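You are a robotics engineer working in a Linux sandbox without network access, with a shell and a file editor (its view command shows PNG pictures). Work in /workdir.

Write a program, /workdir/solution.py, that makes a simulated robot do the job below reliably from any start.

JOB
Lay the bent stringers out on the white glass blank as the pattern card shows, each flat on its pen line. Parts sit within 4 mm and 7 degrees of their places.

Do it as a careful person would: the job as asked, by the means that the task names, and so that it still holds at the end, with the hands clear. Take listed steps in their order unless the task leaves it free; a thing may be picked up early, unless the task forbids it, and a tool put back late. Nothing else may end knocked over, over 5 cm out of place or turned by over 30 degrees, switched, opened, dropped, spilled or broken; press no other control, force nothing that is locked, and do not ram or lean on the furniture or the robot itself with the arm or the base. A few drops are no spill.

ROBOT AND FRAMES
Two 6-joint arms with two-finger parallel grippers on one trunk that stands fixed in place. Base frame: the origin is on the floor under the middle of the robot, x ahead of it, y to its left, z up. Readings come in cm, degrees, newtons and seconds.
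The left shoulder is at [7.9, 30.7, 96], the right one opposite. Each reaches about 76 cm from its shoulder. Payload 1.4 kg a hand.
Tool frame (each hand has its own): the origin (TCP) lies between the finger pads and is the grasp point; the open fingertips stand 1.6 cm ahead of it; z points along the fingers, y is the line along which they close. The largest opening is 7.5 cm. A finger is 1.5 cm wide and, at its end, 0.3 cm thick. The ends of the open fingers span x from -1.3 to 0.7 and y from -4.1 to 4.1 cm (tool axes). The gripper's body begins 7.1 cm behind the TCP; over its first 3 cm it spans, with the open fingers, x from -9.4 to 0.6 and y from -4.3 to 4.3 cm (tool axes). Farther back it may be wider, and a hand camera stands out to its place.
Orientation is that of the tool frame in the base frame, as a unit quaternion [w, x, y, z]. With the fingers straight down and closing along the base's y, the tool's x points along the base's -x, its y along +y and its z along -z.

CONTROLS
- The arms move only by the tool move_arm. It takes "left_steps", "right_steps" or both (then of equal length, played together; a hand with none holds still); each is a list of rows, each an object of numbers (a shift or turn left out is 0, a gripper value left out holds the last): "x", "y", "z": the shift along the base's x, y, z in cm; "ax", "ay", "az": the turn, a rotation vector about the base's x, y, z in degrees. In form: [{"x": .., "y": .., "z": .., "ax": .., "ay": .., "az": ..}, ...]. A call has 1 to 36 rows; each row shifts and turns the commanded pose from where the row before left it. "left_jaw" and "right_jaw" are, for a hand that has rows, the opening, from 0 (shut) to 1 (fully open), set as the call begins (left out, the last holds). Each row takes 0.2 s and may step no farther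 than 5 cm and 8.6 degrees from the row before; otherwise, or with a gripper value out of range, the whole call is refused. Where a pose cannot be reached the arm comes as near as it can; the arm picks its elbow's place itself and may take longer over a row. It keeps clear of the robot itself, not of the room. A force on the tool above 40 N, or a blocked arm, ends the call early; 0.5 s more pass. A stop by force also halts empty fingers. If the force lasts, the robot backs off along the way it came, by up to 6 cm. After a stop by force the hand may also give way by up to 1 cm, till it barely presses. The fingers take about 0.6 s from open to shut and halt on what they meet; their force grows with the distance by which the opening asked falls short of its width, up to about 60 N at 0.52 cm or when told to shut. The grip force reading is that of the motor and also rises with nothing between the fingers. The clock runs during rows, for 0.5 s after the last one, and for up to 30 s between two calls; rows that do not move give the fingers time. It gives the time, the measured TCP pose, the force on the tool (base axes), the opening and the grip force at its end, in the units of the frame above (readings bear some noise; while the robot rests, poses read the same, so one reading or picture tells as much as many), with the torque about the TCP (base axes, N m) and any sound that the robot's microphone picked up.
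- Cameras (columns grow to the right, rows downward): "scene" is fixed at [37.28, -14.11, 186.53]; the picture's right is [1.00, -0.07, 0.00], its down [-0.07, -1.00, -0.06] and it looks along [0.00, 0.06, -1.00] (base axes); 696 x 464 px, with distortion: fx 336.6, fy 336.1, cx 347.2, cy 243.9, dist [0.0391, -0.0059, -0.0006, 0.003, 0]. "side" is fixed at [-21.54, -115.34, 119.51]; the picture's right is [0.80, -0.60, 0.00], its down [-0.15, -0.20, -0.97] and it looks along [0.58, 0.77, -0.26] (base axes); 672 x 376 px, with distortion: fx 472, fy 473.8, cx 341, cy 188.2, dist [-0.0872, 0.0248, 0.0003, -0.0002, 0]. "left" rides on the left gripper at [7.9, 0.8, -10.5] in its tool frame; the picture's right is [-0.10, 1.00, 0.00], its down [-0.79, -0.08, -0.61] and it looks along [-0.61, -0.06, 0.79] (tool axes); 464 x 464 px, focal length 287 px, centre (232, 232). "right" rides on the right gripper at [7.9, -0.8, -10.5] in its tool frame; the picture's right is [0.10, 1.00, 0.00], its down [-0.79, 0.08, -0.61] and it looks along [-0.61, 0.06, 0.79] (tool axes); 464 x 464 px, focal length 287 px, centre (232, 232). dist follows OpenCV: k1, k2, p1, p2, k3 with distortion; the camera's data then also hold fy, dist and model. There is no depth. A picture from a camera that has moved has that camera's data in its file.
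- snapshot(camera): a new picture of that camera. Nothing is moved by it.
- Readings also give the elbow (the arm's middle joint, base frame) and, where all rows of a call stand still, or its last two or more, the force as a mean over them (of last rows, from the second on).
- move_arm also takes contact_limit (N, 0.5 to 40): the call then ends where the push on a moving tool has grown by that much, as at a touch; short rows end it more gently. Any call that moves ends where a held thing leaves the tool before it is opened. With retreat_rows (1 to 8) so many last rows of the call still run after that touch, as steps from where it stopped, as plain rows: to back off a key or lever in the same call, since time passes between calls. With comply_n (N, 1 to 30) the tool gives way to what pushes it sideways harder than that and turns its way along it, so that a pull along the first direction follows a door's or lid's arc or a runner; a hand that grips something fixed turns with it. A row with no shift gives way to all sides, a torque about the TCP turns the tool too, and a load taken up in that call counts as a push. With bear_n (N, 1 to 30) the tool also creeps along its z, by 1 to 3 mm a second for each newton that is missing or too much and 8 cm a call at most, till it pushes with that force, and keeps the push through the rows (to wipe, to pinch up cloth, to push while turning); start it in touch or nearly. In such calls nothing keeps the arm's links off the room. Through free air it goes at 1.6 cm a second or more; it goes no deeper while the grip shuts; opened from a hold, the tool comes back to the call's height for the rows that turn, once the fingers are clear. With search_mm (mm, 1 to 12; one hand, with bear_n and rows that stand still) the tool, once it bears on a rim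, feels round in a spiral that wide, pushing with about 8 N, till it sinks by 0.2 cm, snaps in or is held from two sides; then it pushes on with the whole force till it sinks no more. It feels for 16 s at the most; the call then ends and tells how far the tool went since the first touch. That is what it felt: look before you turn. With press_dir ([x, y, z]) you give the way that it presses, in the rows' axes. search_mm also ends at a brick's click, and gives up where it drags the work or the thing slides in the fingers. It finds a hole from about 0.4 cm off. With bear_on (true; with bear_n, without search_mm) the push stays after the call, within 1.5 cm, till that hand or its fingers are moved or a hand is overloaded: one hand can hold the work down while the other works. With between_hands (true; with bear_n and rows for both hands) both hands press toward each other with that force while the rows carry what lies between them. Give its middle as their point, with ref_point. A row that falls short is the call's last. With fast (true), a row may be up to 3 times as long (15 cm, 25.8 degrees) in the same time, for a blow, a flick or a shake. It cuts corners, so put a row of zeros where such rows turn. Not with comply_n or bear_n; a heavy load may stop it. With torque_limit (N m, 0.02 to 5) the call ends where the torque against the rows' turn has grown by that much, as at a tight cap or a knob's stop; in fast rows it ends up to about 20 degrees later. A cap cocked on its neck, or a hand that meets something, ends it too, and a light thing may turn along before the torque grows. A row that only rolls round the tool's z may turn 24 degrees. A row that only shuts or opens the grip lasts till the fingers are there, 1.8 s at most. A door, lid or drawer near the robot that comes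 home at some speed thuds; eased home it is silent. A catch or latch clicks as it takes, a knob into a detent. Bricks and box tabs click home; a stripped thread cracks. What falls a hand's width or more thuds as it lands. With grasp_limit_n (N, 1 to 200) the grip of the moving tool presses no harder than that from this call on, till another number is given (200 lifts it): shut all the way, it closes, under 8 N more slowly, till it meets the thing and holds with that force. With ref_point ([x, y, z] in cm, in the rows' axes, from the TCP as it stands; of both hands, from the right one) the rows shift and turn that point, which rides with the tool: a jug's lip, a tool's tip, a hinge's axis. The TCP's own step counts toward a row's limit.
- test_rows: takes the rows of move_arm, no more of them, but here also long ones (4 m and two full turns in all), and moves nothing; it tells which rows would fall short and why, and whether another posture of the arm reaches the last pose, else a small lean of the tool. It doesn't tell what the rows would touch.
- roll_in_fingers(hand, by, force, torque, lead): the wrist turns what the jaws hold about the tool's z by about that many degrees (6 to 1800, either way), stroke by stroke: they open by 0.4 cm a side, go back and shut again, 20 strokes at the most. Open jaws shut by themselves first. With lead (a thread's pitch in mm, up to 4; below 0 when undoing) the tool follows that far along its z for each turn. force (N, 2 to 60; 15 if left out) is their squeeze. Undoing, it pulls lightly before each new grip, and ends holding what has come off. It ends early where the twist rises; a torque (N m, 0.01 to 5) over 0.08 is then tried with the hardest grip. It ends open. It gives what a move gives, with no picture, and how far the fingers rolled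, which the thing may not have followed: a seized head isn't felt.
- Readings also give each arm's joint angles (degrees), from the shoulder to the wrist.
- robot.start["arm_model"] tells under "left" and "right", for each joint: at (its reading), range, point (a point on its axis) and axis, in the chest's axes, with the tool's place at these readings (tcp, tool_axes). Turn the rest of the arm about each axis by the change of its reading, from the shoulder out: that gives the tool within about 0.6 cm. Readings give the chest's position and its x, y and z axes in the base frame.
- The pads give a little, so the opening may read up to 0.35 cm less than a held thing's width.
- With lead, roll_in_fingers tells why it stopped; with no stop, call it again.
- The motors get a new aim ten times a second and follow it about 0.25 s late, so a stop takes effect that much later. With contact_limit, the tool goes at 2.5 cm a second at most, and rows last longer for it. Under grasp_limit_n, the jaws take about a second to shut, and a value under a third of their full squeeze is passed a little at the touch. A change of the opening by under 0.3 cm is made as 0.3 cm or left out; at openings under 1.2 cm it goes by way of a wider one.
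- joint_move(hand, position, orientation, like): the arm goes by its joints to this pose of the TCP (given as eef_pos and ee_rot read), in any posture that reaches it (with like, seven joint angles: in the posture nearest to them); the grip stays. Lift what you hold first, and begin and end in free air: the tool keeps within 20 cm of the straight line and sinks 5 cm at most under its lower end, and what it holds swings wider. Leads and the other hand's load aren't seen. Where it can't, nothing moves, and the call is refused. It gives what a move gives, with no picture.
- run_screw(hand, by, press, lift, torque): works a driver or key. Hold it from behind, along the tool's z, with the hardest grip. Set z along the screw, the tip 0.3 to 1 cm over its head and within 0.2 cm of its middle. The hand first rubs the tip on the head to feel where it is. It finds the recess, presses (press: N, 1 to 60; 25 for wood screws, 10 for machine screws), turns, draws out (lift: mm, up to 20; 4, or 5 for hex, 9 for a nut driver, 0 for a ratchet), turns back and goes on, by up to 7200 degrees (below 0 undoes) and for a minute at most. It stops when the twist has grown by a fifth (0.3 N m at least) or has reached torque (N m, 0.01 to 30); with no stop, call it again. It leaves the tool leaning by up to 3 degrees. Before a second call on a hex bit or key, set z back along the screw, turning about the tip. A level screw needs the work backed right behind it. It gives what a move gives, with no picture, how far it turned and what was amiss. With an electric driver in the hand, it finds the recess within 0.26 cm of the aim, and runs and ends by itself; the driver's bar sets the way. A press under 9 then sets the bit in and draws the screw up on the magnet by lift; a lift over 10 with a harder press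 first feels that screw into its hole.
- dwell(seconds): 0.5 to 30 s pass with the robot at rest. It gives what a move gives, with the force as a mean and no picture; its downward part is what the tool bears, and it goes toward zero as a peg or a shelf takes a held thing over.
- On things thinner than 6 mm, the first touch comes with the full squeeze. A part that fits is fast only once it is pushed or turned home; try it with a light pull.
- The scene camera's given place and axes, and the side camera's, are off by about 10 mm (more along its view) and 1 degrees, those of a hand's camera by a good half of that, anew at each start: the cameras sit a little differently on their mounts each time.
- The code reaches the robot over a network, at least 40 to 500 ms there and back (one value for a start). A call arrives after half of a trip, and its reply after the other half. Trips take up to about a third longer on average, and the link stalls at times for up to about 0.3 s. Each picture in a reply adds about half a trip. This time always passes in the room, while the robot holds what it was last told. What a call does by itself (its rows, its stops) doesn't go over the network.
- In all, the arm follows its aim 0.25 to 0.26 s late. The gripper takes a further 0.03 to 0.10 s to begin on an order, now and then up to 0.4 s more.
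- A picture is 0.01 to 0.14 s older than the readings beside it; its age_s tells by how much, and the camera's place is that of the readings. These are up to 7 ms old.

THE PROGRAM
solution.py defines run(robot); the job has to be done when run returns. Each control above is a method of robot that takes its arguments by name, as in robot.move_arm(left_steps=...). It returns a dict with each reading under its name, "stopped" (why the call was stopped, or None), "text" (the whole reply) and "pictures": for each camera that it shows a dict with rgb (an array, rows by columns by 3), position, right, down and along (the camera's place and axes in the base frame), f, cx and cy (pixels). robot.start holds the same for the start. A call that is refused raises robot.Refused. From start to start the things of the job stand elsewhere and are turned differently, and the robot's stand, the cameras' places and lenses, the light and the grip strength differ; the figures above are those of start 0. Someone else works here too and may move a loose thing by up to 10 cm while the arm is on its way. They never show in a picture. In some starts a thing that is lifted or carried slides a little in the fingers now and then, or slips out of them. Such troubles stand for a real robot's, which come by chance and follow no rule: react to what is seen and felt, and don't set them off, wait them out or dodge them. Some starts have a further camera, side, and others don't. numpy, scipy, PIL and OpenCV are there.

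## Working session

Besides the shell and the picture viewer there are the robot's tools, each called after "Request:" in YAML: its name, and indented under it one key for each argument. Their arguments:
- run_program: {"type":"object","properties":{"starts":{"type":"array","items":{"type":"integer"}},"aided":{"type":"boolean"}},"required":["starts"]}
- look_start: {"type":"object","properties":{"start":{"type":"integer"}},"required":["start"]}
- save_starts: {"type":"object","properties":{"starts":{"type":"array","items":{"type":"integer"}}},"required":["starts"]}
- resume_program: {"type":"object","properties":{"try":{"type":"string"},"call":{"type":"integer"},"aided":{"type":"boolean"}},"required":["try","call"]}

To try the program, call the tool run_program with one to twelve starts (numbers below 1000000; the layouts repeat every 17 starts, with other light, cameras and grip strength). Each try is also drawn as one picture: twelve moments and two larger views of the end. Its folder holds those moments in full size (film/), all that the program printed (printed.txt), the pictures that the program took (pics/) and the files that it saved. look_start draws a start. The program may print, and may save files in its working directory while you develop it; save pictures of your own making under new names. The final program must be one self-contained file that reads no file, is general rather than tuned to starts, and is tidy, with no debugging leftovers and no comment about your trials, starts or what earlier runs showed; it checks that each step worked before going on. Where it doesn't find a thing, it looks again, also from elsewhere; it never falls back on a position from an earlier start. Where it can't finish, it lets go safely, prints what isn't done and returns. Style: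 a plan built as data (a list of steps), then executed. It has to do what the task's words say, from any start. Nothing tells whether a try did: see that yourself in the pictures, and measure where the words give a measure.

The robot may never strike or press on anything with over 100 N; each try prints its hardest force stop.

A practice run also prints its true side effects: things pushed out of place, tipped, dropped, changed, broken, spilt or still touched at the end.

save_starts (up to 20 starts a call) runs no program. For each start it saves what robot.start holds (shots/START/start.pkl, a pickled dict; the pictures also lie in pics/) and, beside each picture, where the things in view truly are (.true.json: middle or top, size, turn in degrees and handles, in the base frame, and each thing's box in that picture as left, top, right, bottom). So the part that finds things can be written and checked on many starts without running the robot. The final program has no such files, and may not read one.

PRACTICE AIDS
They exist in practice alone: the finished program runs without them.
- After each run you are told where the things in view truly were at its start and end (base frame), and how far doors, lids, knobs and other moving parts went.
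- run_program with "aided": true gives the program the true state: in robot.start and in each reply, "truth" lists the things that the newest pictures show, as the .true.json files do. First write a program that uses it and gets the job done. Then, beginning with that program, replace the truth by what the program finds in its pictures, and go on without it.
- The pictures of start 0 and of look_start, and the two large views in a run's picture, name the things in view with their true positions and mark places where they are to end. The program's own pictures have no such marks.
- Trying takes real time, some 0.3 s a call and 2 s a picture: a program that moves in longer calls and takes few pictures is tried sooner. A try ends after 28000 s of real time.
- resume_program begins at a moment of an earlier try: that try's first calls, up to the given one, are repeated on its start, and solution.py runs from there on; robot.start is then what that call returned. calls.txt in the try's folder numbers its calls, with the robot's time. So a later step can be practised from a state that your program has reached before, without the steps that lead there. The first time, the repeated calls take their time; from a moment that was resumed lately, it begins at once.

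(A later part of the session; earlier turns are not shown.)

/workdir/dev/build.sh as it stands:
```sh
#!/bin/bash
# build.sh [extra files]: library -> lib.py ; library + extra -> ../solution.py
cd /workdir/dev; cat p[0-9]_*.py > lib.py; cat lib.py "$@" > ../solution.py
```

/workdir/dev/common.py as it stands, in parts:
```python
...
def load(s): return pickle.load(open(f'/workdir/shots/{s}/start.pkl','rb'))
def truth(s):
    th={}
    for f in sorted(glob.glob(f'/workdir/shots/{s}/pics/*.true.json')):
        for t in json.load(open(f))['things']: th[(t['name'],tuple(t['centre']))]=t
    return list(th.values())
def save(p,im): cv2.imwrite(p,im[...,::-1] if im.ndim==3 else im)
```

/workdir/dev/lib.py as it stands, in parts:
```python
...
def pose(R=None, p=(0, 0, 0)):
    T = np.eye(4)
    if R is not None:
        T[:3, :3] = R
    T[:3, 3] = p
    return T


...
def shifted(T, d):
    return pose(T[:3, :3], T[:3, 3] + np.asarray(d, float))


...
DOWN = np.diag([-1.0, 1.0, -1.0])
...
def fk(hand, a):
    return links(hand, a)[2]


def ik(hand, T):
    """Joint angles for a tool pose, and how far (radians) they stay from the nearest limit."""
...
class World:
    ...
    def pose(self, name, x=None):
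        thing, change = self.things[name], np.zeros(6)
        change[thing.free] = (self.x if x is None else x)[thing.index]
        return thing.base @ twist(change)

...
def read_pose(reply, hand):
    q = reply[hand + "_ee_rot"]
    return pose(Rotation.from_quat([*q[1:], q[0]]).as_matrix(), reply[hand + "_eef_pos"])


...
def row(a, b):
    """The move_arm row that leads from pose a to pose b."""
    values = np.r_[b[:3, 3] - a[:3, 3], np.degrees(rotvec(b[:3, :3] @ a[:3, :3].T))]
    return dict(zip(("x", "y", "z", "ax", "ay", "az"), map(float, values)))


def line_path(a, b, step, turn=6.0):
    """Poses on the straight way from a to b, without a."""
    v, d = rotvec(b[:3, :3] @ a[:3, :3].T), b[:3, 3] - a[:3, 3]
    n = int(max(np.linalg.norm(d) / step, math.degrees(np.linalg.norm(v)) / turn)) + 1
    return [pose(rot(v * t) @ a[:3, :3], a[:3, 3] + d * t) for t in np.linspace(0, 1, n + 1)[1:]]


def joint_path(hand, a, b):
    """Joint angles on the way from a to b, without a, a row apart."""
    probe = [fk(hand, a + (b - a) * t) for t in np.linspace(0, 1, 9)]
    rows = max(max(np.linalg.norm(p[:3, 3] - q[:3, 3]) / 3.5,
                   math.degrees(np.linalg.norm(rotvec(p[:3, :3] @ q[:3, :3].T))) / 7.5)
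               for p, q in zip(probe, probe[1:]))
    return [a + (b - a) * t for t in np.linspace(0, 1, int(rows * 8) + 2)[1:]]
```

```bash
cd /workdir/dev; cat p2_view.py p3_world.py
```

```text
# ---------------------------------------------------------------- pictures


class View:
    """A picture with its camera; T is the camera's pose in the world."""

    def __init__(self, picture):
        self.rgb = np.ascontiguousarray(picture["rgb"])
        axes = np.array([picture["right"], picture["down"], picture["along"]], float).T
        u, _, v = np.linalg.svd(axes)
        self.T = pose(u @ v, picture["position"])
        self.f = np.array([picture["f"], picture.get("fy", picture["f"])])
        self.centre = np.array([picture["cx"], picture["cy"]]) - 0.5
        self.dist = picture.get("dist")
        grey = self.rgb.astype(np.float32).mean(2)
        self.log = np.log(cv2.GaussianBlur(grey, (0, 0), 0.6) + 8)
        self.hidden = np.zeros(grey.shape, np.uint8)

    def project(self, P, T=None):
        T = self.T if T is None else T
        Q = (np.asarray(P) - T[:3, 3]) @ T[:3, :3]
        xy = Q[..., :2] / np.maximum(Q[..., 2:], 0.5)
        if self.dist is not None:
            k1, k2, p1, p2, k3 = self.dist
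            x, y = np.clip(xy[..., 0], -1.6, 1.6), np.clip(xy[..., 1], -1.6, 1.6)
            r = x * x + y * y
            g = 1 + r * (k1 + r * (k2 + r * k3))
            xy = np.stack([x * g + 2 * p1 * x * y + p2 * (r + 2 * x * x),
                           y * g + p1 * (r + 2 * y * y) + 2 * p2 * x * y], -1)
        return xy * self.f + self.centre


def sample(image, uv, outside=np.nan, nearest=False):
    """The image's values at pixel places of any shape (..., 2)."""
    places = uv.reshape(-1, 2).astype(np.float32)
    count = len(places)
    places = np.vstack([places, np.zeros((-count % 1024 + 1024, 2), np.float32)]).reshape(-1, 1024, 2)
    values = cv2.remap(image, places, None, cv2.INTER_NEAREST if nearest else cv2.INTER_LINEAR,
                       borderMode=cv2.BORDER_CONSTANT, borderValue=(outside,) * 4)
    return values.reshape((-1,) + image.shape[2:])[:count].reshape(uv.shape[:-1] + image.shape[2:])


def find_squares(views, middle=(42.0, -8.0), reach=72.0, count=8):
    """Bright squares of the blank's size on a dark ground: (score, x, y, turn), best first."""
    scale, half = 3, 11.1
    g = np.arange(-reach, reach, 1 / scale)
    grid = np.stack(np.meshgrid(g, g, indexing="ij"), -1)
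    h, n = round(half * scale), round(2 * half * scale) - 4
    found = []
    for turn in np.radians(np.arange(-45, 45, 2.5)):
        P = grid @ rz(turn)[:2, :2].T + middle
        P = np.dstack([P, np.full(P.shape[:2], TABLE + 0.9)])
        steps = np.zeros((4,) + P.shape[:2], np.float32)
        for view in views:
            uv = view.project(P)
            top = sample(view.log, uv)
            top[sample(view.hidden, uv, 1, True) > 0] = np.nan
            for k, (axis, s) in enumerate(((0, 1), (0, -1), (1, 1), (1, -1))):
                step = np.roll(top, 2 * s, axis) - np.roll(top, -2 * s, axis)
                steps[k] = np.fmax(steps[k], np.clip((step - 0.2) / 0.5, 0, 1))
        score = sum(np.roll(cv2.blur(steps[k], (n, 1) if axis == 0 else (1, n)), -s * h, axis)
                    for k, (axis, s) in enumerate(((0, 1), (0, -1), (1, 1), (1, -1)))) / 4
        score = cv2.blur(score, (3, 3))
        peaks = np.argwhere((score >= cv2.dilate(score, np.ones((21, 21), np.uint8))) & (score > 0.3))
        found += [(float(score[i, j]), P[i, j, 0], P[i, j, 1], turn) for i, j in peaks]
    best = []
    for square in sorted(found, reverse=True):
        if len(best) < count and all(math.dist(square[1:3], b[1:3]) > 17 for b in best):
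            best.append(square)
    return best


def find_layout(views):
    """The left slab, the blank and the right slab as (x, y, turn), or None."""
    best = None
    for trio in itertools.combinations(sorted(find_squares(views), key=lambda s: -s[2]), 3):
        if all(19 < a[2] - b[2] < 46 and abs(a[1] - b[1]) < 20 for a, b in zip(trio, trio[1:])):
            score = sum(s[0] for s in trio)
            if best is None or score > best[0]:
                best = score, [s[1:] for s in trio]
    return best[1] if best and best[0] > 1.6 else None


class Across:
    """Cuts through a picture, square to given 3D lines, in steps of half a pixel."""

    def __init__(self, view, P, ways, reach, T=None, spread=2):
        self.view = view
        self.uv = view.project(P, T)
        along = units(view.project(P + 0.05 * ways, T) - self.uv)
        self.normal = np.c_[-along[:, 1], along[:, 0]]
        self.offsets = np.arange(-2 * reach, 2 * reach + 1) / 2
        self.line = self.uv[:, None] + self.normal[:, None] * self.offsets[:, None]
        self.places = self.line[:, :, None] + along[:, None, None] * np.arange(-spread, spread + 1)[:, None]

    def sums(self, image, blind):
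        """Running sums of the image and of its blind pixels along each cut."""
        values = sample(image, self.places, 0).mean(2)
        unseen = sample(blind, self.line, 1, True) > 0
        return [np.cumsum(np.pad(v, ((0, 0), (1, 0))), 1, dtype=np.float32) for v in (values, unseen)]

    def window(self, sums, first, last):
        """The mean from first to last (in steps, for each cut) round every place; nan where blind."""
        k = np.arange(len(self.offsets))
        low, high = k + np.reshape(first, (-1, 1)), k + np.reshape(last, (-1, 1)) + 1
        outside = (low < 0) | (high > len(k))
        rows = np.arange(len(self.uv))[:, None]
        total, unseen = (s[rows, np.clip(high, 0, len(k))] - s[rows, np.clip(low, 0, len(k))] for s in sums)
        return np.where(outside | (unseen > 0), np.nan, total / (high - low))

    def band(self, sums, width):
        """How far a band of that width (pixels) stands out above both its sides, and above their mean."""
        h = np.clip(np.round(width - 0.5), 1, 24).astype(int)
        middle = self.window(sums, -h, h)
        left, right = self.window(sums, -h - 5, -h - 3), self.window(sums, h + 3, h + 5)
        return middle - np.maximum(left, right), middle - (left + right) / 2

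    def peaks(self, response, allowed, reach):
        """For each cut the offset and height of the best peak within reach; height 0 where there is none."""
        r = np.nan_to_num(response, nan=np.inf)
        peak = np.zeros(r.shape, bool)
        peak[:, 1:-1] = (r[:, 1:-1] >= r[:, :-2]) & (r[:, 1:-1] > r[:, 2:]) & np.isfinite(r[:, 1:-1])
        near = np.abs(self.offsets) / np.reshape(reach, (-1, 1))
        merit = np.where(peak & allowed & (near <= 1), response * (1 - 0.4 * near), 0)
        rows, j = np.arange(len(r)), np.clip(merit.argmax(1), 1, r.shape[1] - 2)
        a, b, c = (np.where(merit[rows, j] > 0, response[rows, j + d], 0) for d in (-1, 0, 1))
        return self.offsets[j] + 0.25 * (a - c) / np.minimum(a - 2 * b + c, -1e-9), b


def pixel_jacobian(view, T, P, normal):
    """How far points move along their picture normals for a small turn and shift about the world's origin."""
    Q = (P - T[:3, 3]) @ T[:3, :3]
    n = normal * view.f / Q[:, 2:]
    g = np.c_[n, -(n * Q[:, :2]).sum(1) / Q[:, 2]] @ T[:3, :3].T
    return np.c_[np.cross(P, g), g]


# ------------------------------------ where the cameras and large things are

JAW = 7.5
TIP = 1.6
PLANAR = [2, 3, 4]


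def finger_outline(side, opening):
    """Convex pieces of one finger in the tool frame."""
    levels = [(1.55, -0.55, 0.55, 0.27), (-0.7, -2.1, 0.8, 0.85), (-3.0, -3.8, 1.0, 2.2), (-6.0, -6.0, 1.35, 4.2)]
    rings = [[(x, side * (opening / 2 + y), z) for x in (back, front) for y in (0, thick)]
             for z, back, front, thick in levels]
    return [np.array(a + b) for a, b in zip(rings, rings[1:])]


def fill_hull(mask, uv):
    hull = cv2.convexHull(np.round(np.clip(uv, -2000, 2000) * 8).astype(np.int32))
    cv2.fillConvexPoly(mask, hull, 1, shift=3)


class Thing:
    """A large thing with straight edges that the cameras find their bearings by."""

    def __init__(self, T, free, spread, outline, contrast):
        self.base, self.free, self.spread = T, free, np.array(spread, float)
        self.outline, self.contrast = along_lines([outline], 0.8, 0.6)[:2], contrast
        self.pen, self.ribs, self.index, self.facing = None, [], None, np.array([0, 0, 1.0])

    def marks(self, eye):
        """What shows from an eye in the thing's frame: (points, ways, band's span or None, contrast, weight)."""
        marks = [(*self.outline, None, self.contrast, 0.5 if self.ribs else 0.2)]
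        if self.pen is not None:
            marks.append((*self.pen, np.zeros(3), 0.03, 1.0))
        if self.ribs:
            P, ways, _ = along_lines([rectangle(hx, hy, RIB_HEIGHT / 2, (x, y)) for x, y, hx, hy in self.ribs], 0.9, 0.25)
            facing = ((eye - P) * np.cross(ways, (0, 0, 1))).sum(1) > 1.0
            marks.append((P[facing], ways[facing], np.array([0, 0, RIB_HEIGHT]), 0.12, 0.7))
        return marks


class World:
    """A Kalman filter over both arms' joint errors, their cameras' mounts and the large things' poses."""

    ARM_SPREAD = np.r_[[0.025] * 6, 0, 0.001, 0.002, 0.008, 0.01, 0, [0.012] * 3, [0.5] * 3] + 1e-6
    PLAY = np.radians([0.12, 0.12, 0.15, 0.2, 0.25, 0.25])

    def __init__(self, mounts):
        self.nominal = mounts
        self.things = {}
        self.arm = {"left": 1 + np.arange(18), "right": 19 + np.arange(18)}
        self.tips = {}
        self.spread = np.r_[0.4, self.ARM_SPREAD, self.ARM_SPREAD]
        self.x, self.P = np.zeros(37), np.diag(self.spread ** 2)

    def put(self, name, thing):
        """Adds a thing, or forgets all that was known of its pose."""
        if name in self.things:
            thing.index = self.things[name].index
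        else:
            thing.index = len(self.x) + np.arange(len(thing.free))
            self.x, self.P, self.spread = (np.pad(a, (0, len(thing.free))) for a in (self.x, self.P, self.spread))
        self.x[thing.index], self.P[thing.index], self.P[:, thing.index] = 0, 0, 0
        self.P[thing.index, thing.index], self.spread[thing.index] = thing.spread ** 2, thing.spread
        self.things[name] = thing

    def pose(self, name, x=None):
        thing, change = self.things[name], np.zeros(6)
        change[thing.free] = (self.x if x is None else x)[thing.index]
        return thing.base @ twist(change)

    def mount(self, hand, x=None):
        return self.nominal[hand] @ twist((self.x if x is None else x)[self.arm[hand][12:]])

    def tool(self, hand, a, x=None):
        """The true pose of the tool at the joint readings a."""
        x = self.x if x is None else x
        e = x[self.arm[hand]]
        return shifted(fk(hand, a + e[:6] + e[6:12] * gravity_torques(*links(hand, a))), (0, 0, x[0]))

    def reading_for(self, hand, T):
        """The pose that the arm reads when its tool is truly at T."""
        e = self.x[self.arm[hand]]
        a = ik(hand, shifted(T, (0, 0, -self.x[0])))[0]
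        return fk(hand, a - e[:6] - e[6:12] * gravity_torques(*links(hand, a - e[:6])))

    def camera_model(self, view, x):
        """The camera's pose by the joints, its change with the state, and the spread that play adds."""
        points, axes, tool = links(view.hand, view.joints)
        T = self.tool(view.hand, view.joints, x) @ self.mount(view.hand, x)
        joints = np.vstack([axes.T, np.cross(points, axes).T])
        A = np.zeros((6, len(x)))
        A[5, 0] = 1
        A[:, self.arm[view.hand]] = np.hstack([joints, joints * gravity_torques(points, axes, tool), adjoint(T)])
        play = np.hstack([joints * self.PLAY * view.slack, adjoint(T) * np.r_[[0.0005] * 3, [0.03] * 3]])
        back = np.linalg.inv(adjoint(T))
        return T, A, back @ play @ play.T @ back.T

    def hide_fingers(self, view, margin):
        mask = np.zeros(view.log.shape, np.uint8)
        mount = self.mount(view.hand)
        for side in (1, -1):
            for piece in finger_outline(side, view.opening):
                fill_hull(mask, view.project(piece, mount))
        body = [(x, y, z) for x in (-9, 1.4) for y in (-1, 1) for z in (-5.7, -9.0)]
        fill_hull(mask, view.project(np.array(body) * (1, 4.6 + view.opening / 2, 1), mount))
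        view.hidden = cv2.dilate(mask, cv2.getStructuringElement(cv2.MORPH_ELLIPSE, (2 * margin + 1,) * 2))

    def covered(self, name, P, eye):
        """Whether the blank or a slab lies between the eye and points of a lower thing."""
        hidden = np.zeros(len(P), bool)
        for other in self.things:
            if other != name and other not in ("mat", "card"):
                T = inv(self.pose(other))
                Q, E = apply(T, P), apply(T, eye)
                through = Q + (E - Q) * (-Q[:, 2:] / (E[2] - Q[:, 2:]))
                hidden |= (Q[:, 2] < -0.2) & (np.minimum(abs(through[:, :2]).max(1), abs(Q[:, :2]).max(1)) < 11.7)
        return hidden

    def edges(self, view, name, T, thing_pose, reach_of):
        """Looks for a thing's marks near where they should show; also counts those that should."""
        found, due = [], 0
        for local, ways, span, contrast, weight in self.things[name].marks(apply(inv(thing_pose), T[:3, 3])):
            P, ways = apply(thing_pose, local), ways @ thing_pose[:3, :3].T
            far = np.linalg.norm(P - T[:3, 3], axis=1)
            show = (sample(view.hidden, view.project(P, T), 1, True) == 0) & ((P - T[:3, 3]) @ T[:3, 2] > 3) & (far < 55)
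            if name in ("mat", "card"):
                show &= ~self.covered(name, P, T[:3, 3])
            if not show.any():
                continue
            local, P, ways = local[show], P[show], ways[show]
            normal = Across(view, P, ways, 0, T).normal
            reach = reach_of(pixel_jacobian(view, T, P, normal))
            if span is None:
                depth = np.clip(reach / 2, 3, 20).astype(int)
                cut = Across(view, P, ways, int(reach.max() + depth.max() / 2) + 2, T)
                sums = cut.sums(view.log, view.hidden)
                response = cut.window(sums, -depth, -1) - cut.window(sums, 1, depth)
                allowed = response > contrast
                weight = weight * np.minimum(1, 5 / depth)
            else:
                width = abs(((view.project(P + span / 2, T) - view.project(P - span / 2, T)) * normal).sum(1))
                cut = Across(view, P, ways, int(min(reach.max(), 12) + width.max() / 2) + 5, T)
                least, response = cut.band(cut.sums(-view.log, view.hidden), width)
                allowed = (least > contrast) & (reach < 12)[:, None]
                weight = weight * np.minimum(1, 3 / (width + 0.1))
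            offset, height = cut.peaks(response, allowed, reach)
            ok = height > 0
            due += len(P)
            found.append(np.c_[local, cut.uv + cut.normal * offset[:, None], cut.normal, weight, reach][ok])
        return (np.vstack(found) if found else np.zeros((0, 9))), due

    def equations(self, view, x, own, seen, narrowing):
        """The normal equations of one view over the state and the view's own small error."""
        n = len(x)
        T, A, play = self.camera_model(view, x)
        T = T @ twist(own)
        H, g, fit = np.zeros((n + 6, n + 6)), np.zeros(n + 6), {}
        H[n:, n:] = np.linalg.inv(play)
        g[n:] = H[n:, n:] @ own
        for name, (E, due) in seen.items():
            P = apply(self.pose(name, x), E[:, :3])
            r = ((view.project(P, T) - E[:, 3:5]) * E[:, 5:7]).sum(1)
            w = E[:, 7] ** 2 / (1 + (r / np.maximum(E[:, 8] / narrowing, 0.6)) ** 2) ** 2
            J, G = pixel_jacobian(view, T, P, E[:, 5:7]), self.relative(name, x, T, A)
            H += G.T @ (J.T @ (J * w[:, None])) @ G
            g += G.T @ (J.T @ (w * r))
            fit[name] = int((abs(r) < 1.2).sum()), due
        return H, g, fit

    def relative(self, name, x, T, A):
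        """How a thing moves against the camera when the state and the view's own error change."""
        G = -np.hstack([A, adjoint(T)])
        G[:, self.things[name].index] += adjoint(self.pose(name, x))[:, self.things[name].free]
        return G

    def locate(self, view, learn=True):
        """Sets the view's true pose from the edges in it; gives each thing's (edges that fit, edges due)."""
        n = len(self.x)
        x, own = self.x.copy(), np.zeros(6)
        prior = np.pad(np.linalg.inv(self.P), (0, 6))
        self.hide_fingers(view, 3 if view.hand in self.tips else 22)
        spread = np.linalg.inv(prior + self.equations(view, x, own, {}, 1)[0])
        for _ in range(8):
            T, A, _ = self.camera_model(view, x)
            T, seen = T @ twist(own), {}
            for name in self.things:
                G = self.relative(name, x, T, A)
                C = G @ spread @ G.T
                seen[name] = self.edges(view, name, T, self.pose(name, x),
                                        lambda J: np.clip(2.5 * np.sqrt(((J @ C) * J).sum(1)), 2.5, 60))
            for narrowing in (2, 4, 6):
                H, g, fit = self.equations(view, x, own, seen, narrowing)
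                step = np.linalg.solve(H + prior, -g - prior[:, :n] @ (x - self.x))
                x, own = x + step[:n], own + step[n:]
            settled = np.linalg.inv(H + prior)
            if all(len(E) == 0 or np.percentile(E[:, 8], 75) < 3 for E, _ in seen.values()):
                break
            spread = 0.2 * spread + settled
        view.T, view.seen, view.own = self.camera_model(view, x)[0] @ twist(own), seen, own
        if learn:
            self.x, self.P = x, settled[:n, :n]
        return fit

    def adjust(self, views):
        """Solves for the whole state anew from the edges of located views and the fingertips."""
        n = len(self.x)
        for _ in range(3):
            H = np.diag(self.spread ** -2.0)
            g = H @ self.x
            for hand, (view, uv) in self.tips.items():
                T, P = self.mount(hand), np.repeat(apex_points(view.opening), 2, 0)
                normals = np.tile(np.eye(2), (2, 1))
                J = np.zeros((4, n))
                J[:, self.arm[hand][12:]] = -pixel_jacobian(view, T, P, normals) @ adjoint(T) / 0.15
                H += J.T @ J
                g += J.T @ (view.project(P[::2], T) - uv).ravel() / 0.15
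            parts = []
            for view in views:
                Hv, gv, _ = self.equations(view, self.x, view.own, view.seen, 6)
                K = np.linalg.solve(Hv[n:, n:], np.c_[Hv[n:, :n], gv[n:]])
                H += Hv[:n, :n] - Hv[:n, n:] @ K[:, :n]
                g += gv[:n] - Hv[:n, n:] @ K[:, n]
                parts.append(K)
            step = np.linalg.solve(H, -g)
            self.x, self.P = self.x + step, np.linalg.inv(H)
            for view, K in zip(views, parts):
                view.own = view.own - K[:, n] - K[:, :n] @ step
        for view in views:
            view.T = self.camera_model(view, self.x)[0] @ twist(view.own)

    def measure_tips(self, views):
        """Finds both fingertips in one hand's views with open jaws, against the brightest ground there is."""
        tips = []
        for u, v in views[0].project(apex_points(views[0].opening), self.mount(views[0].hand)).astype(int):
            crops = [view.rgb[v - 30:v + 30, u - 30:u + 30].astype(np.float32).mean(2) for view in views]
            crops.sort(key=lambda crop: -np.percentile(crop[:35], 30))
            tip = finger_apex(np.median(crops[:3], 0))
            if tip is None:
                return False
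            tips.append(tip + (u - 30, v - 30))
        if not 125 < np.linalg.norm(tips[0] - tips[1]) < 185:
            return False
        self.tips[views[0].hand] = views[0], np.array(tips)
        return True

    def search(self, name, views, guesses):
        """Of several poses for a thing, the one whose outline shows best, and how well (0 to 1)."""
        local, ways = self.things[name].outline
        local, out = local[::2], np.cross(ways[::2], self.things[name].facing)
        P = np.array([apply(T, local) for T in guesses])
        out = np.array([out @ T[:3, :3].T for T in guesses])
        total, count = np.zeros(P.shape[:2]), np.zeros(P.shape[:2])
        for view in views:
            inner, outer = view.project(P - 0.6 * out), view.project(P + 0.6 * out)
            step = sample(view.log, inner) - sample(view.log, outer)
            step[(sample(view.hidden, inner, 1, True) > 0) | (sample(view.hidden, outer, 1, True) > 0)] = np.nan
            step[self.covered(name, P.reshape(-1, 3), view.T[:3, 3]).reshape(step.shape)] = np.nan
            total += np.nan_to_num(np.clip(step / self.things[name].contrast / 2, -0.3, 1))
            count += np.isfinite(step)
        scores = (total / (count + 0.5)).mean(1)
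        return guesses[scores.argmax()], scores.max()


def apex_points(opening):
    """The front corners of the fingertips, as the camera sees them."""
    return np.array([[0.55, s * (opening / 2 + 0.13), 1.55] for s in (1, -1)])


def finger_apex(grey):
    """The top of the dark finger that stands up into a small picture."""
    ground, dark = np.median(grey[:12]), np.percentile(grey, 3)
    if ground < 2.2 * dark + 15:
        return None
    solid = cv2.morphologyEx((grey < (ground + dark) / 2).astype(np.uint8), cv2.MORPH_OPEN, np.ones((4, 4), np.uint8))
    count, labels = cv2.connectedComponents(solid)
    if count < 2 or not labels[-1].any():
        return None
    rows, columns = np.nonzero(labels == np.bincount(labels[-1][labels[-1] > 0]).argmax())
    v, u = rows.min(), round(columns[rows == rows.min()].mean())
    if v < 6 or v > len(grey) - 8 or not 8 < u < grey.shape[1] - 9:
        return None
    patch = grey[v - 5:v + 5, u - 7:u + 8]
    ground = np.median(patch[:2])
    cover = np.clip((ground - patch) / (ground - dark) * 1.2 - 0.1, 0, 1)
    widths = np.maximum.accumulate(cover.sum(1))
    top = np.interp(2.0, widths + 1e-6 * np.arange(10), np.arange(10))
    weights = cover * np.clip(1.5 - abs(np.arange(10) - top - 1.0), 0, 1)[:, None]
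    return np.array([u - 7 + weights.sum(0) @ np.arange(15) / weights.sum(), v - 5 + top])


def blank_at(T, spread=1.0, pen=True):
    thing = Thing(T, list(range(6)), [0.012, 0.012, 0.04 * spread, 2 * spread, 2 * spread, 0.15],
                  rectangle(BLANK_HALF, BLANK_HALF), 0.3)
    thing.pen = along_lines([line for _, line in PATTERN], 0.5, 0.35)[:2] if pen else None
    return thing


def slab_at(T, ribs=(), spread=1.0):
    thing = Thing(T, PLANAR, [0.04 * spread, 2 * spread, 2 * spread], rectangle(*SLAB_HALF), 0.3)
    thing.ribs = list(ribs)
    return thing


def mat_at(T):
    return Thing(T, PLANAR, [0.02, 0.4, 0.4], rectangle(MAT_HALF, MAT_HALF), 0.1)


def card_at(T):
    """The card's frame lies in the middle of its foot, with x away from the robot."""
    rim = np.array([[0, CARD_HALF, 9], [0, CARD_HALF, 0.1], [0, -CARD_HALF, 0.1], [0, -CARD_HALF, 9]])
    thing = Thing(T, PLANAR, [0.02, 0.5, 0.5], rim @ ry(CARD_LEAN).T, 0.3)
    thing.facing = -ry(CARD_LEAN)[:, 0]
    return thing


def hand_view(picture, hand, opening, mount):
    view = View(picture)
    view.hand, view.opening, view.slack = hand, opening, 1.0
    view.joints = ik(hand, view.T @ inv(mount))[0]
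    return view


def read_pose(reply, hand):
    q = reply[hand + "_ee_rot"]
    return pose(Rotation.from_quat([*q[1:], q[0]]).as_matrix(), reply[hand + "_eef_pos"])


def planar(x, y, turn, z):
    return pose(rz(turn), (x, y, z))


def best_marks(world, name, views, options):
    """Of several things that may lie there, the one whose marks the views bear out best."""
    def merit(thing):
        world.things[name] = thing
        counts = [world.edges(view, name, view.T, thing.base, lambda J: np.full(len(J), 2.5)) for view in views]
        return sum(len(E) - 0.3 * due for E, due in counts)

    before = world.things[name]
    best = max(options, key=merit)
    world.things[name] = before
    return best


def refine_search(world, name, views, centre, reach, z, turns):
    """Searches for a thing round centre (x, y), first coarsely and then finely."""
    turn, score = 0.0, 0.0
    for step in (1.0, 0.25):
        guesses = [planar(centre[0] + dx, centre[1] + dy, turn + t, z) for t in turns
                   for dx in np.arange(-reach[0], reach[0] + 0.01, step)
                   for dy in np.arange(-reach[1], reach[1] + 0.01, step)]
        T, score = world.search(name, views, guesses)
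        centre, turn, reach, turns = T[:2, 3], math.atan2(T[1, 0], T[0, 0]), (1, 1), np.radians([-1.5, -0.7, 0, 0.7, 1.5])
    return T, score


def build_world(world, views):
    """Turns the rough outlines into the full model: pen lines, ribs, mat and card, and both arms' errors."""
    for hand in SIDE:
        world.measure_tips([view for view in views if view.hand == hand and view.opening > 7])
    for view in views:
        world.locate(view, learn=False)
    world.adjust(views)
    options = {"blank": [blank_at(world.pose("blank") @ pose(rz(q * np.pi / 2)), 0.15) for q in range(2)]}
    for name in SIDE:
        options[name] = [slab_at(world.pose(name) @ pose(rz(q * np.pi / 2)), ribs, 0.15)
                         for ribs in RIBS for q in range(4)]
    for name, things in options.items():
        near = sorted(views, key=lambda view: -len(view.seen[name][0]))[:4]
        thing = best_marks(world, name, near, things)
        if name == "blank":
            thing.base = planar(*thing.base[:2, 3], math.atan2(thing.base[1, 0], thing.base[0, 0]), TABLE + 0.85)
        world.put(name, thing)
    middle = (world.pose("left")[:2, 3] + world.pose("right")[:2, 3]) / 2
    near = sorted(views, key=lambda view: -len(view.seen["blank"][0]))[:6]
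    for name, make, centre, reach, z in (("mat", mat_at, middle, (8, 8), TABLE + MAT_THICK),
                                         ("card", card_at, middle + (17, 0), (7, 16), TABLE)):
        world.put(name, make(planar(*centre, 0, z)))
        T, score = refine_search(world, name, near, centre, reach, z, np.radians([-5, -2.5, 0, 2.5, 5]))
        if score > 0.12:
            world.put(name, make(T))
        else:
            del world.things[name]
    for learn in (True, False):
        for view in views:
            world.locate(view, learn)
        world.adjust(views)
```

```bash
cd /workdir/dev; cat p5_arm.py probe2.py devlib.py common.py
```

```text
# -------------------------------------------------------------------- arms

CAMERA_PLACE = np.array([7.9, 0.0, -10.45])
BEAM = np.array([[-20.0, -42.0, 80.0], [17.5, 42.0, 90.0]])


def hand_balls(hand, a, opening):
    """Balls that cover the hand and wrist above the fingertips: (centres, radii)."""
    points, axes, tool = links(hand, a)
    w = opening / 2
    balls = np.array([[-0.8, w + 0.3, -1.8, 1.7], [-0.8, -w - 0.3, -1.8, 1.7],
                      [-1.8, w + 1.5, -5.2, 3.0], [-1.8, -w - 1.5, -5.2, 3.0],
                      [-1.8, 2.3, -8.3, 3.0], [-1.8, -2.3, -8.3, 3.0],
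                      [-7.0, 2.3, -8.3, 3.0], [-7.0, -2.3, -8.3, 3.0],
                      [8.4, 0.8 * SIDE[hand], -11.3, 2.3], [3.0, 0.0, -12.5, 1.5],
                      [-CRANK, 0.0, -12.5, 3.2], [-CRANK, 0.0, -17.0, 3.5]])
    centres = np.vstack([apply(tool, balls[:, :3]), points[4] + 7.0 * axes[4], points[3]])
    return centres, np.r_[balls[:, 3], 3.9, 4.0]


def box_distance(P, low, high):
    return np.linalg.norm(np.maximum(np.maximum(low - P, P - high), 0), axis=-1)


def room(hand, a, opening, card):
    """The least distance of the hand from the card, the robot's beam and the things on the table."""
    centres, radii = hand_balls(hand, a, opening)
    on_card = apply(inv(card @ pose(ry(CARD_LEAN))), centres)
    gaps = [box_distance(on_card, (0, -CARD_HALF, -5), (30, CARD_HALF, CARD_HEIGHT)),
            box_distance(centres, *BEAM), card[0, 3] + 14.0 - centres[:, 0]]
    return min((np.min(gaps, 0) - radii).min(), (centres[2:, 2] - radii[2:]).min() - TABLE - 1.0)


def row(a, b):
    """The move_arm row that leads from pose a to pose b."""
    values = np.r_[b[:3, 3] - a[:3, 3], np.degrees(rotvec(b[:3, :3] @ a[:3, :3].T))]
    return dict(zip(("x", "y", "z", "ax", "ay", "az"), map(float, values)))


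def line_path(a, b, step, turn=6.0):
    """Poses on the straight way from a to b, without a."""
    v, d = rotvec(b[:3, :3] @ a[:3, :3].T), b[:3, 3] - a[:3, 3]
    n = int(max(np.linalg.norm(d) / step, math.degrees(np.linalg.norm(v)) / turn)) + 1
    return [pose(rot(v * t) @ a[:3, :3], a[:3, 3] + d * t) for t in np.linspace(0, 1, n + 1)[1:]]


def joint_path(hand, a, b):
    """Joint angles on the way from a to b, without a, a row apart."""
    probe = [fk(hand, a + (b - a) * t) for t in np.linspace(0, 1, 9)]
    rows = max(max(np.linalg.norm(p[:3, 3] - q[:3, 3]) / 3.5,
                   math.degrees(np.linalg.norm(rotvec(p[:3, :3] @ q[:3, :3].T))) / 7.5)
               for p, q in zip(probe, probe[1:]))
    return [a + (b - a) * t for t in np.linspace(0, 1, int(rows * 8) + 2)[1:]]
import pickle
class A:
    def __init__(s,robot,h):
        s.robot,s.h=robot,h; s.read(robot.start); s.cmd=s.T.copy(); s.w=7.5
    def read(s,r):
        h=s.h; q=r[h+'_ee_rot']; s.r=r
        s.T=pose(Rotation.from_quat(list(q[1:])+[q[0]]).as_matrix(),r[h+'_eef_pos'])
        s.a=joints_from_reading(h,r[h+'_joint angles'])
    def play(s,Ts,**k):
        for i in range(0,len(Ts),36):
            P=[s.cmd]+Ts[i:i+36]
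            r=s.robot.move_arm(**{s.h+'_steps':[row(a,b) for a,b in zip(P,P[1:])]},**k); s.cmd=P[-1]; s.read(r)
            if r['stopped']: print('stopped',r['stopped']); s.cmd=s.T.copy(); break
        if np.linalg.norm(s.cmd[:3,3]-s.T[:3,3])>.8: print('off',s.h,s.cmd[:3,3],s.T[:3,3],[k for k in r if 'short' in k])
        return r
    def go(s,T,still=3,**k):
        a0=ik(s.h,s.cmd,-0.05); a1=ik(s.h,T,0)
        return s.play([fk(s.h,a) for a in joint_path(s.h,a0,a1)]+[T]*still,**k)
def look_pose(h,target,dist,azimuth,card,opening=7.5,pitch=0.0):
    opts=sorted(itertools.product(np.radians(np.arange(-180,180,15)),np.radians([0,10,-10,20,-20,30,-30]),np.radians([0,12,-12,24,-24]),(1,.85,1.15)),key=lambda o:abs(wrap(o[0]-azimuth))+2*abs(o[1]-pitch)+2.5*abs(o[2])+2*abs(o[3]-1))
    for yaw,p,r,k in opts:
        R=rz(yaw)@ry(p)@rx(r)@DOWN
        T=pose(R,target-R@(CAMERA_PLACE+dist*k*unit([-.42,0,.91]))); a=ik(h,T)
        if a is not None and T[2,3]>80 and room(h,a,opening,card)>3: return T
def run(robot):
    arms={h:A(robot,h) for h in SIDE}
    park={h:pose(rz(SIDE[h]*0.8)@DOWN,(21,SIDE[h]*46,99)) for h in SIDE}
    for h in SIDE: arms[h].go(park[h])
    sc=robot.snapshot(camera='scene')
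    lay=find_layout([View(sc['pictures']['scene'])]); print(lay)
    log=dict(scene=sc['pictures']['scene'],truth=[sc['truth']],start=robot.start,views=[],layout=lay)
    card=pose(None,((lay[0][0]+lay[2][0])/2+15,(lay[0][1]+lay[2][1])/2,74))
    for h,m in arms.items():
        s=SIDE[h]; S=np.array(lay[1-s][:2]); B=np.array(lay[1][:2]); M=(S+B)/2; O=S+[0,s*13]
        for c,dx,dist,az in ((B,0,30,0),(M,-6,28,-s*.5),(S,-7,28,0),(O,-6,28,s*.6),(O,7,28,0),(S,8,28,-s*.4),(S,0,26,-s*1.5),(M,9,28,s*.3),(B,7,26,-s*1.2),(B,-6,24,-s*.6)):
            T=look_pose(h,np.array([c[0]+dx,c[1],75]),dist,az,card)
            if T is None: print('no look',h,c,dx); continue
            m.go(T); r=robot.snapshot(camera=h); log['truth'].append(r['truth'])
            log['views'].append(dict(h=h,T=m.T.copy(),w=m.r[h+'_width'],pic=r['pictures'][h]))
        m.go(park[h])
    pickle.dump(log,open('log.pkl','wb'))
from lib import *; from common import save; import pickle,time,sys,glob,warnings
warnings.simplefilter('ignore')
np.set_printoptions(precision=2,suppress=True,linewidth=170)
def topv(v,T,half,ppc,z):
    g=(np.arange(int(2*half*ppc))+.5)/ppc-half; X,Y=np.meshgrid(g,-g)
    uv=v.project(apply(T,np.stack([X,Y,X*0+z],-1))); im=sample(v.rgb.astype(np.float32),uv); im[sample(v.hidden,uv,1,True)>0]=np.nan; return im
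def survey_world(L):
    mounts={h:inv(read_pose(L['start'],h))@View(L['start']['pictures'][h]).T for h in SIDE}
    W=World(mounts); l,b,r=L['layout']
    W.put('blank',blank_at(planar(b[0],b[1],b[2]-np.pi/2,74.85),pen=False))
    for n,q in (('left',l),('right',r)): W.put(n,slab_at(planar(q[0],q[1],q[2]-np.pi/2,75)))
    V=[hand_view(e['pic'],e['h'],e['w'],mounts[e['h']]) for e in L['views']]
    for v in V: W.locate(v)
    build_world(W,V)
    return W,V
import numpy as np, cv2, pickle, json, glob
def project(cam,P):
    P=np.asarray(P,float); d=P-np.asarray(cam['position'])
    z=d@np.asarray(cam['along']); x=d@np.asarray(cam['right'])/z; y=d@np.asarray(cam['down'])/z
    if 'dist' in cam:
        k1,k2,p1,p2,k3=cam['dist']; r=x*x+y*y; g=1+k1*r+k2*r*r+k3*r**3
        x,y=x*g+2*p1*x*y+p2*(r+2*x*x), y*g+p1*(r+2*y*y)+2*p2*x*y
    return np.stack([cam['cx']+cam['f']*x, cam['cy']+cam.get('fy',cam['f'])*y],-1)
def top(cam,x0,x1,y0,y1,z,ppc):
    xs=np.arange(x1,x0,-1/ppc); ys=np.arange(y1,y0,-1/ppc)
    X,Y=np.meshgrid(xs,ys,indexing='ij')
    uv=project(cam,np.stack([X,Y,np.full_like(X,z)],-1)).astype(np.float32)
    return cv2.remap(cam['rgb'],uv[...,0],uv[...,1],cv2.INTER_CUBIC)
def load(s): return pickle.load(open(f'/workdir/shots/{s}/start.pkl','rb'))
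def truth(s):
    th={}
    for f in sorted(glob.glob(f'/workdir/shots/{s}/pics/*.true.json')):
        for t in json.load(open(f))['things']: th[(t['name'],tuple(t['centre']))]=t
    return list(th.values())
def save(p,im): cv2.imwrite(p,im[...,::-1] if im.ndim==3 else im)
```

View /workdir/start0/pics/000_scene.png

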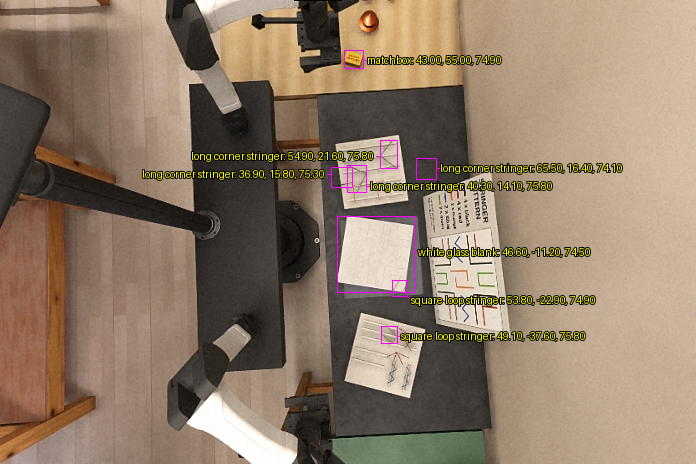

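```bash
cd /workdir; ls runs; ls runs/005_start3 runs/005_start3/pics | head -50; ls /workdir /tmp/*.png 2>/dev/null; python -c "
import sys; sys.path.insert(0,'dev')
from common import *
for s in range(17):
    print('---',s)
    for t in truth(s):
        if 'stringer' in t['name'] or 'blank' in t['name']: print('  ',t['name'][:28],t['centre'],t.get('yaw'),t.get('tilt'))
" | head -60
```

```text
002_start1
003_start0
004_start10
004_start6
005_start0
005_start1
005_start10
005_start15
005_start2
005_start3
005_start8
005_start9
runs/005_start3:
calls.txt
film
film.png
log.pkl
pics
printed.txt
solution.py

runs/005_start3/pics:
000_left.json
000_left.png
000_right.json
000_right.png
000_scene.json
000_scene.png
000_side.json
000_side.png
004_scene.json
004_scene.png
007_left.json
007_left.png
009_left.json
009_left.png
012_left.json
012_left.png
014_left.json
014_left.png
017_left.json
017_left.png
019_left.json
019_left.png
022_left.json
022_left.png
024_left.json
024_left.png
027_left.json
027_left.png
029_left.json
029_left.png
033_right.json
033_right.png
036_right.json
036_right.png
038_right.json
038_right.png
041_right.json
041_right.png
043_right.json
043_right.png
/tmp/a.png
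/tmp/b.png
/tmp/m0.png
/tmp/m1.png
/tmp/m2.png

/workdir:
dev
pics
runs
shots
solution.py
start0
--- 0
   white glass blank [46.6, -11.2, 74.5] 168.0 0
   long corner stringer [40.3, 14.1, 75.8] 152.0 0
   long corner stringer [36.9, 15.8, 75.3] 2.0 21
   long corner stringer [65.5, 16.4, 74.1] -91.0 0
   long corner stringer [54.9, 21.6, 75.8] -40.0 0
   hook stringer [41.8, 8.9, 75.8] -85.0 0
   hook stringer [49.7, 9.5, 75.8] -85.0 0
   short corner stringer [53.4, -39.0, 75.9] 149.0 3
   short corner stringer [50.1, -46.2, 75.1] -160.0 4
   short corner stringer [52.3, -46.4, 75.6] -117.0 14
   short corner stringer [56.8, -40.2, 75.8] -62.0 0
   square loop stringer [53.8, -22.9, 74.9] 54.0 0
   square loop stringer [49.1, -37.6, 75.8] 134.0 0
   zigzag stringer [49.4, -50.0, 75.8] -107.0 0
   zigzag stringer [53.9, -51.4, 75.8] -107.0 0
--- 1
   white glass blank [45.6, -1.1, 74.6] 5.0 1
   long corner stringer [53.3, 31.8, 75.4] 53.0 7
   long corner stringer [57.1, 12.6, 74.3] -3.0 10
   long corner stringer [51.5, 26.0, 75.6] 28.0 6
   long corner stringer [56.0, 36.4, 75.8] -36.0 0
   hook stringer [43.8, 22.8, 75.8] -81.0 0
   hook stringer [51.7, 24.0, 75.8] -81.0 0
   short corner stringer [50.1, -43.3, 74.1] -171.0 0
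   short corner stringer [53.7, -22.9, 75.8] -55.0 0
   square loop stringer [59.4, -5.1, 74.6] 48.0 8
   square loop stringer [49.6, -19.8, 75.8] 86.0 4
   zigzag stringer [47.5, -33.6, 75.8] -100.0 0
   zigzag stringer [52.3, -34.4, 75.8] -100.0 0
--- 2
   white glass blank [49.2, 0.0, 74.6] -5.0 1
   long corner stringer [56.7, 32.3, 75.8] 177.0 0
   long corner stringer [53.4, 39.4, 75.0] 134.0 13
   long corner stringer [59.0, 30.5, 75.8] -52.0 0
   hook stringer [43.6, 20.6, 75.8] -97.0 0
   hook stringer [51.6, 19.7, 75.8] -97.0 0
   short corner stringer [35.6, -24.1, 75.1] 6.0 26
   short corner stringer [41.4, -32.2, 75.4] -92.0 9
   short corner stringer [54.5, -27.3, 75.8] -55.0 0
   square loop stringer [53.4, -15.1, 74.3] -157.0 0
   square loop stringer [57.4, -14.8, 74.4] -176.0 8
   zigzag stringer [48.4, -38.0, 75.8] -100.0 0
   zigzag stringer [53.1, -38.8, 75.8] -100.0 0
--- 3
   white glass blank [43.5, -12.5, 74.5] -90.0 0
   long corner stringer [48.4, 15.4, 74.8] 38.0 16
   long corner stringer [40.9, 13.2, 76.0] 99.0 3
   long corner stringer [45.1, -15.6, 74.9] -150.0 0
   long corner stringer [49.5, 20.0, 75.8] -49.0 0
   hook stringer [34.6, 9.4, 75.8] -94.0 0
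   hook stringer [42.6, 8.8, 75.8] -94.0 0
   short corner stringer [33.6, -6.6, 74.9] 113.0 0
   short corner stringer [49.9, -10.9, 75.0] -71.0 4
   short corner stringer [37.3, -15.7, 74.9] 76.0 5
   short corner stringer [49.6, -32.9, 75.8] -41.0 0
   square loop stringer [49.6, -12.0, 74.9] 136.0 0
   square loop stringer [40.6, -18.7, 74.9] -168.0 0
   zigzag stringer [46.3, -44.8, 75.8] -86.0 0
   zigzag stringer [51.0, -44.4, 75.8] -86.0 0Exception ignored on flushing sys.stdout:
BrokenPipeError: [Errno 32] Broken pipe
```

```bash
cd /workdir/dev; python -c "
import pickle,numpy as np,cv2
from common import save
L=pickle.load(open('../runs/005_start3/log.pkl','rb'))
ims=[e['pic']['rgb'] for e in L['views']]
save('/tmp/a.png',np.vstack([np.hstack(ims[i:i+3]) for i in (0,3,6)]))
"
```

```text
(no output)
```

View /tmp/a.png

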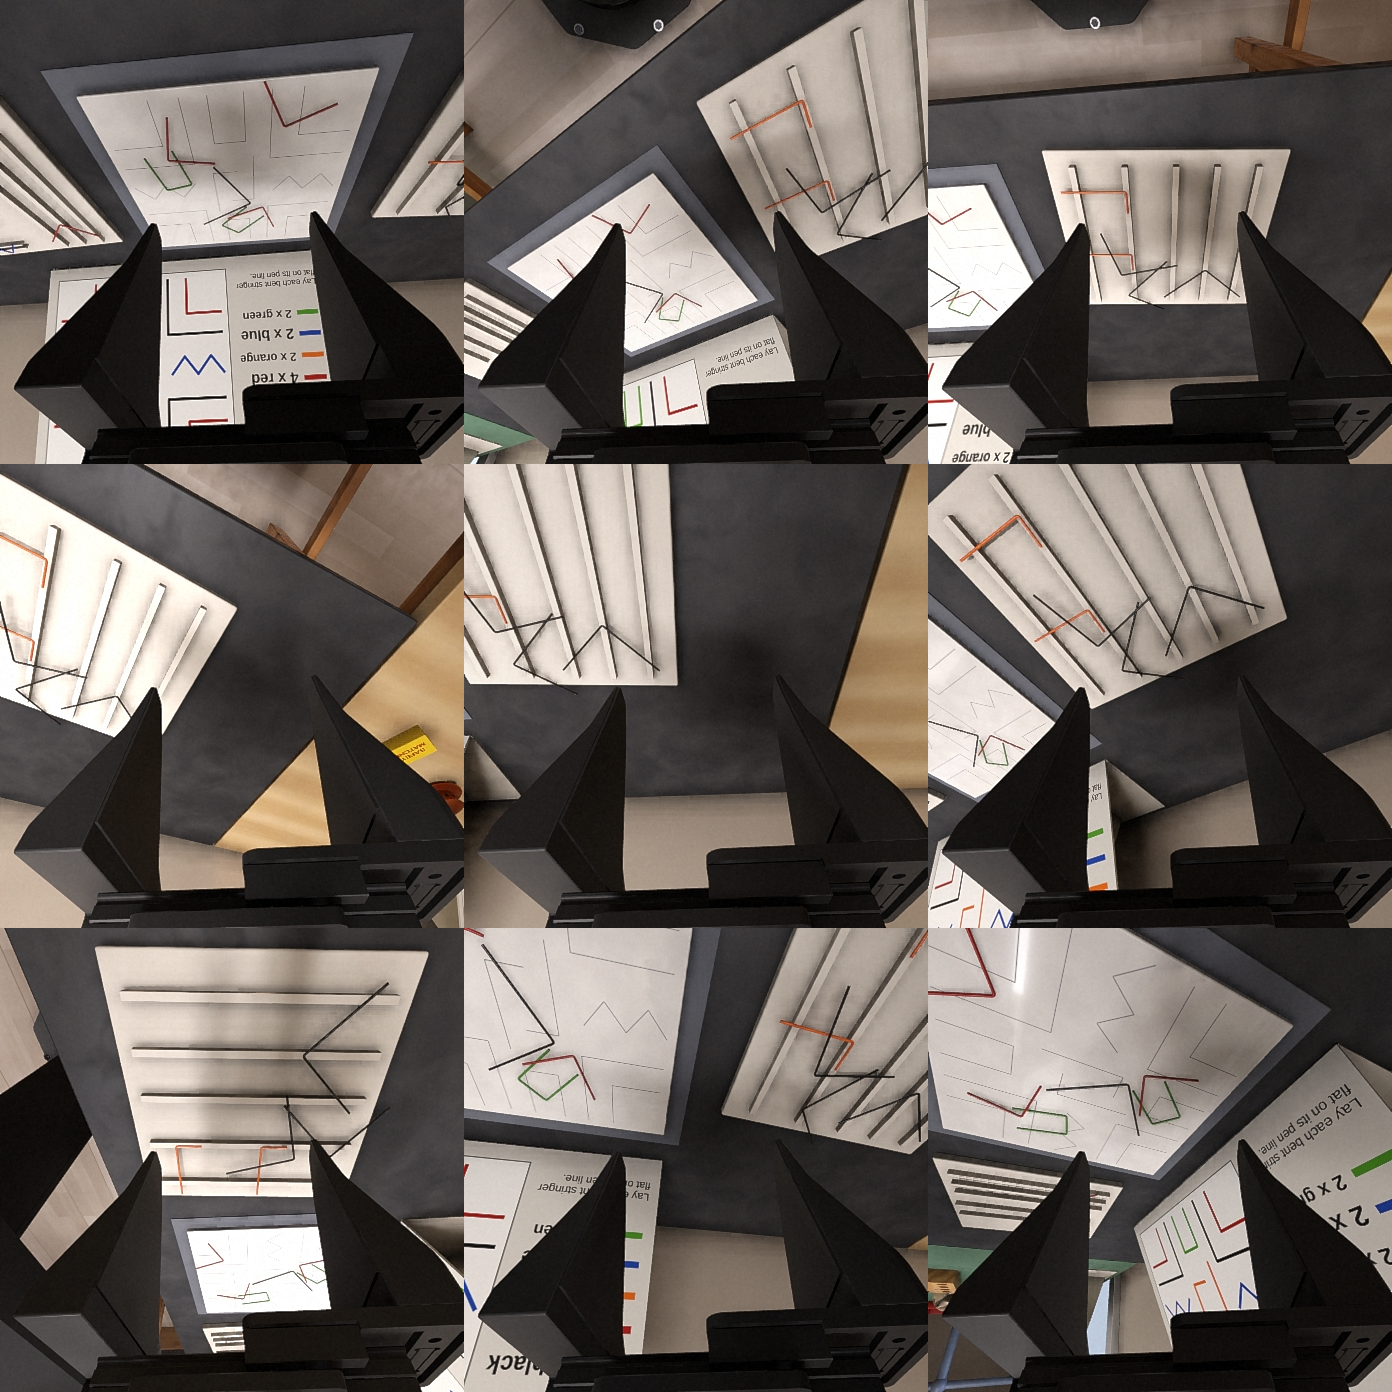

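```bash
cd /workdir/dev; cat > probe3.py <<'EOF'
import pickle
LOG=[]
class A:
    def __init__(s,robot,h):
        s.robot,s.h=robot,h; s.read(robot.start); s.cmd=s.T.copy()
    def read(s,r):
        s.r=r; s.T=read_pose(r,s.h); s.a=ik(s.h,s.T)[0]
    def play(s,Ts,tag='',jaw=None,**k):
        if jaw is not None: k[s.h+'_jaw']=jaw
        for i in range(0,len(Ts),36):
            P=[s.cmd]+Ts[i:i+36]
            r=s.robot.move_arm(**{s.h+'_steps':[row(a,b) for a,b in zip(P,P[1:])]},**k); s.cmd=P[-1]; s.read(r)
            LOG.append(dict(tag=tag,h=s.h,cmd=s.cmd.copy(),T=s.T.copy(),r={k:v for k,v in r.items() if k not in('pictures','truth')}))
            if r['stopped']: s.cmd=s.T.copy(); break
        return r
    def go(s,T,still=3,**k):
        return s.play([fk(s.h,a) for a in joint_path(s.h,ik(s.h,s.cmd)[0],ik(s.h,T)[0])]+[T]*still,**k)
def run(robot):
    m=A(robot,'left'); rng=np.random.default_rng(0)
    T0=pose(DOWN,(40,-2,79)); m.go(shifted(T0,(0,0,8)),jaw=0.2); m.go(T0); a0=ik('left',T0)[0]
    for i in range(40):
        a=a0+np.radians(rng.normal(size=6)*(0.25,0.5,1.0,0.12)[i//10])
        m.play([fk('left',a)]*(3 if i%2 else 1),tag='rand')
        if i%5==0: m.play([fk('left',a)]*3,tag='wait')
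    m.go(T0)
    for i in range(40): m.play([shifted(m.cmd,(0,0,-0.1))]*3,tag='down')
    for i in range(16): m.play([shifted(m.cmd,(0,0,0.15))]*3,tag='up')
    m.go(T0)
    m.play(line_path(T0,shifted(T0,(0,0,-5)),0.2),tag='limit',contact_limit=3)
    m.play([m.cmd]*3,tag='after')
    m.play([shifted(m.cmd,(0,0,2))]*4,tag='after')
    m.play(line_path(m.cmd,shifted(m.cmd,(0,0,-4)),0.12),tag='limit',contact_limit=1.5)
    m.play([m.cmd]*3,tag='after')
    m.go(T0)
    pickle.dump(LOG,open('log.pkl','wb'))
EOF
./build.sh probe3.py; python -c "
from common import *
for s in range(17):
    print(s,[ (t['centre'],t['yaw'],t['tilt']) for t in truth(s) if 'blank' in t['name']], [ (t['name'][:5],t['centre'][:2]) for t in truth(s) if 'stringer' in t['name'] and abs(t['centre'][0]-40)<7 and abs(t['centre'][1]+2)<7])
"
```

```text
0 [([46.6, -11.2, 74.5], 168.0, 0)] []
1 [([45.6, -1.1, 74.6], 5.0, 1)] []
2 [([49.2, 0.0, 74.6], -5.0, 1)] []
3 [([43.5, -12.5, 74.5], -90.0, 0)] [('short', [33.6, -6.6])]
4 [([37.9, -0.6, 74.5], -93.0, 0)] [('squar', [34.5, -1.0])]
5 [([43.5, -2.5, 74.5], -90.0, 0)] [('short', [35.6, -7.6])]
6 [([48.5, -2.5, 74.5], -90.0, 0)] []
7 [([43.5, -7.5, 74.5], -90.0, 0)] []
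8 [([32.2, -12.6, 74.8], -64.0, 1)] [('long ', [37.9, 3.1])]
9 [([38.9, -17.0, 74.6], 1.0, 1)] []
10 [([42.8, -11.5, 74.7], -18.0, 1)] [('long ', [46.3, -5.4])]
11 [([47.6, -5.9, 74.5], 174.0, 0)] []
12 [([38.6, -12.3, 74.5], 92.0, 0)] [('long ', [33.2, -1.6]), ('long ', [34.2, 2.7])]
13 [([43.5, -2.5, 74.5], -90.0, 0)] []
14 [([49.6, -2.8, 74.5], -90.0, 0)] [('short', [36.0, 1.1])]
15 [([28.6, -16.6, 74.5], -92.0, 0)] []
16 [([35.9, -8.6, 74.5], 87.0, 0)] []
```

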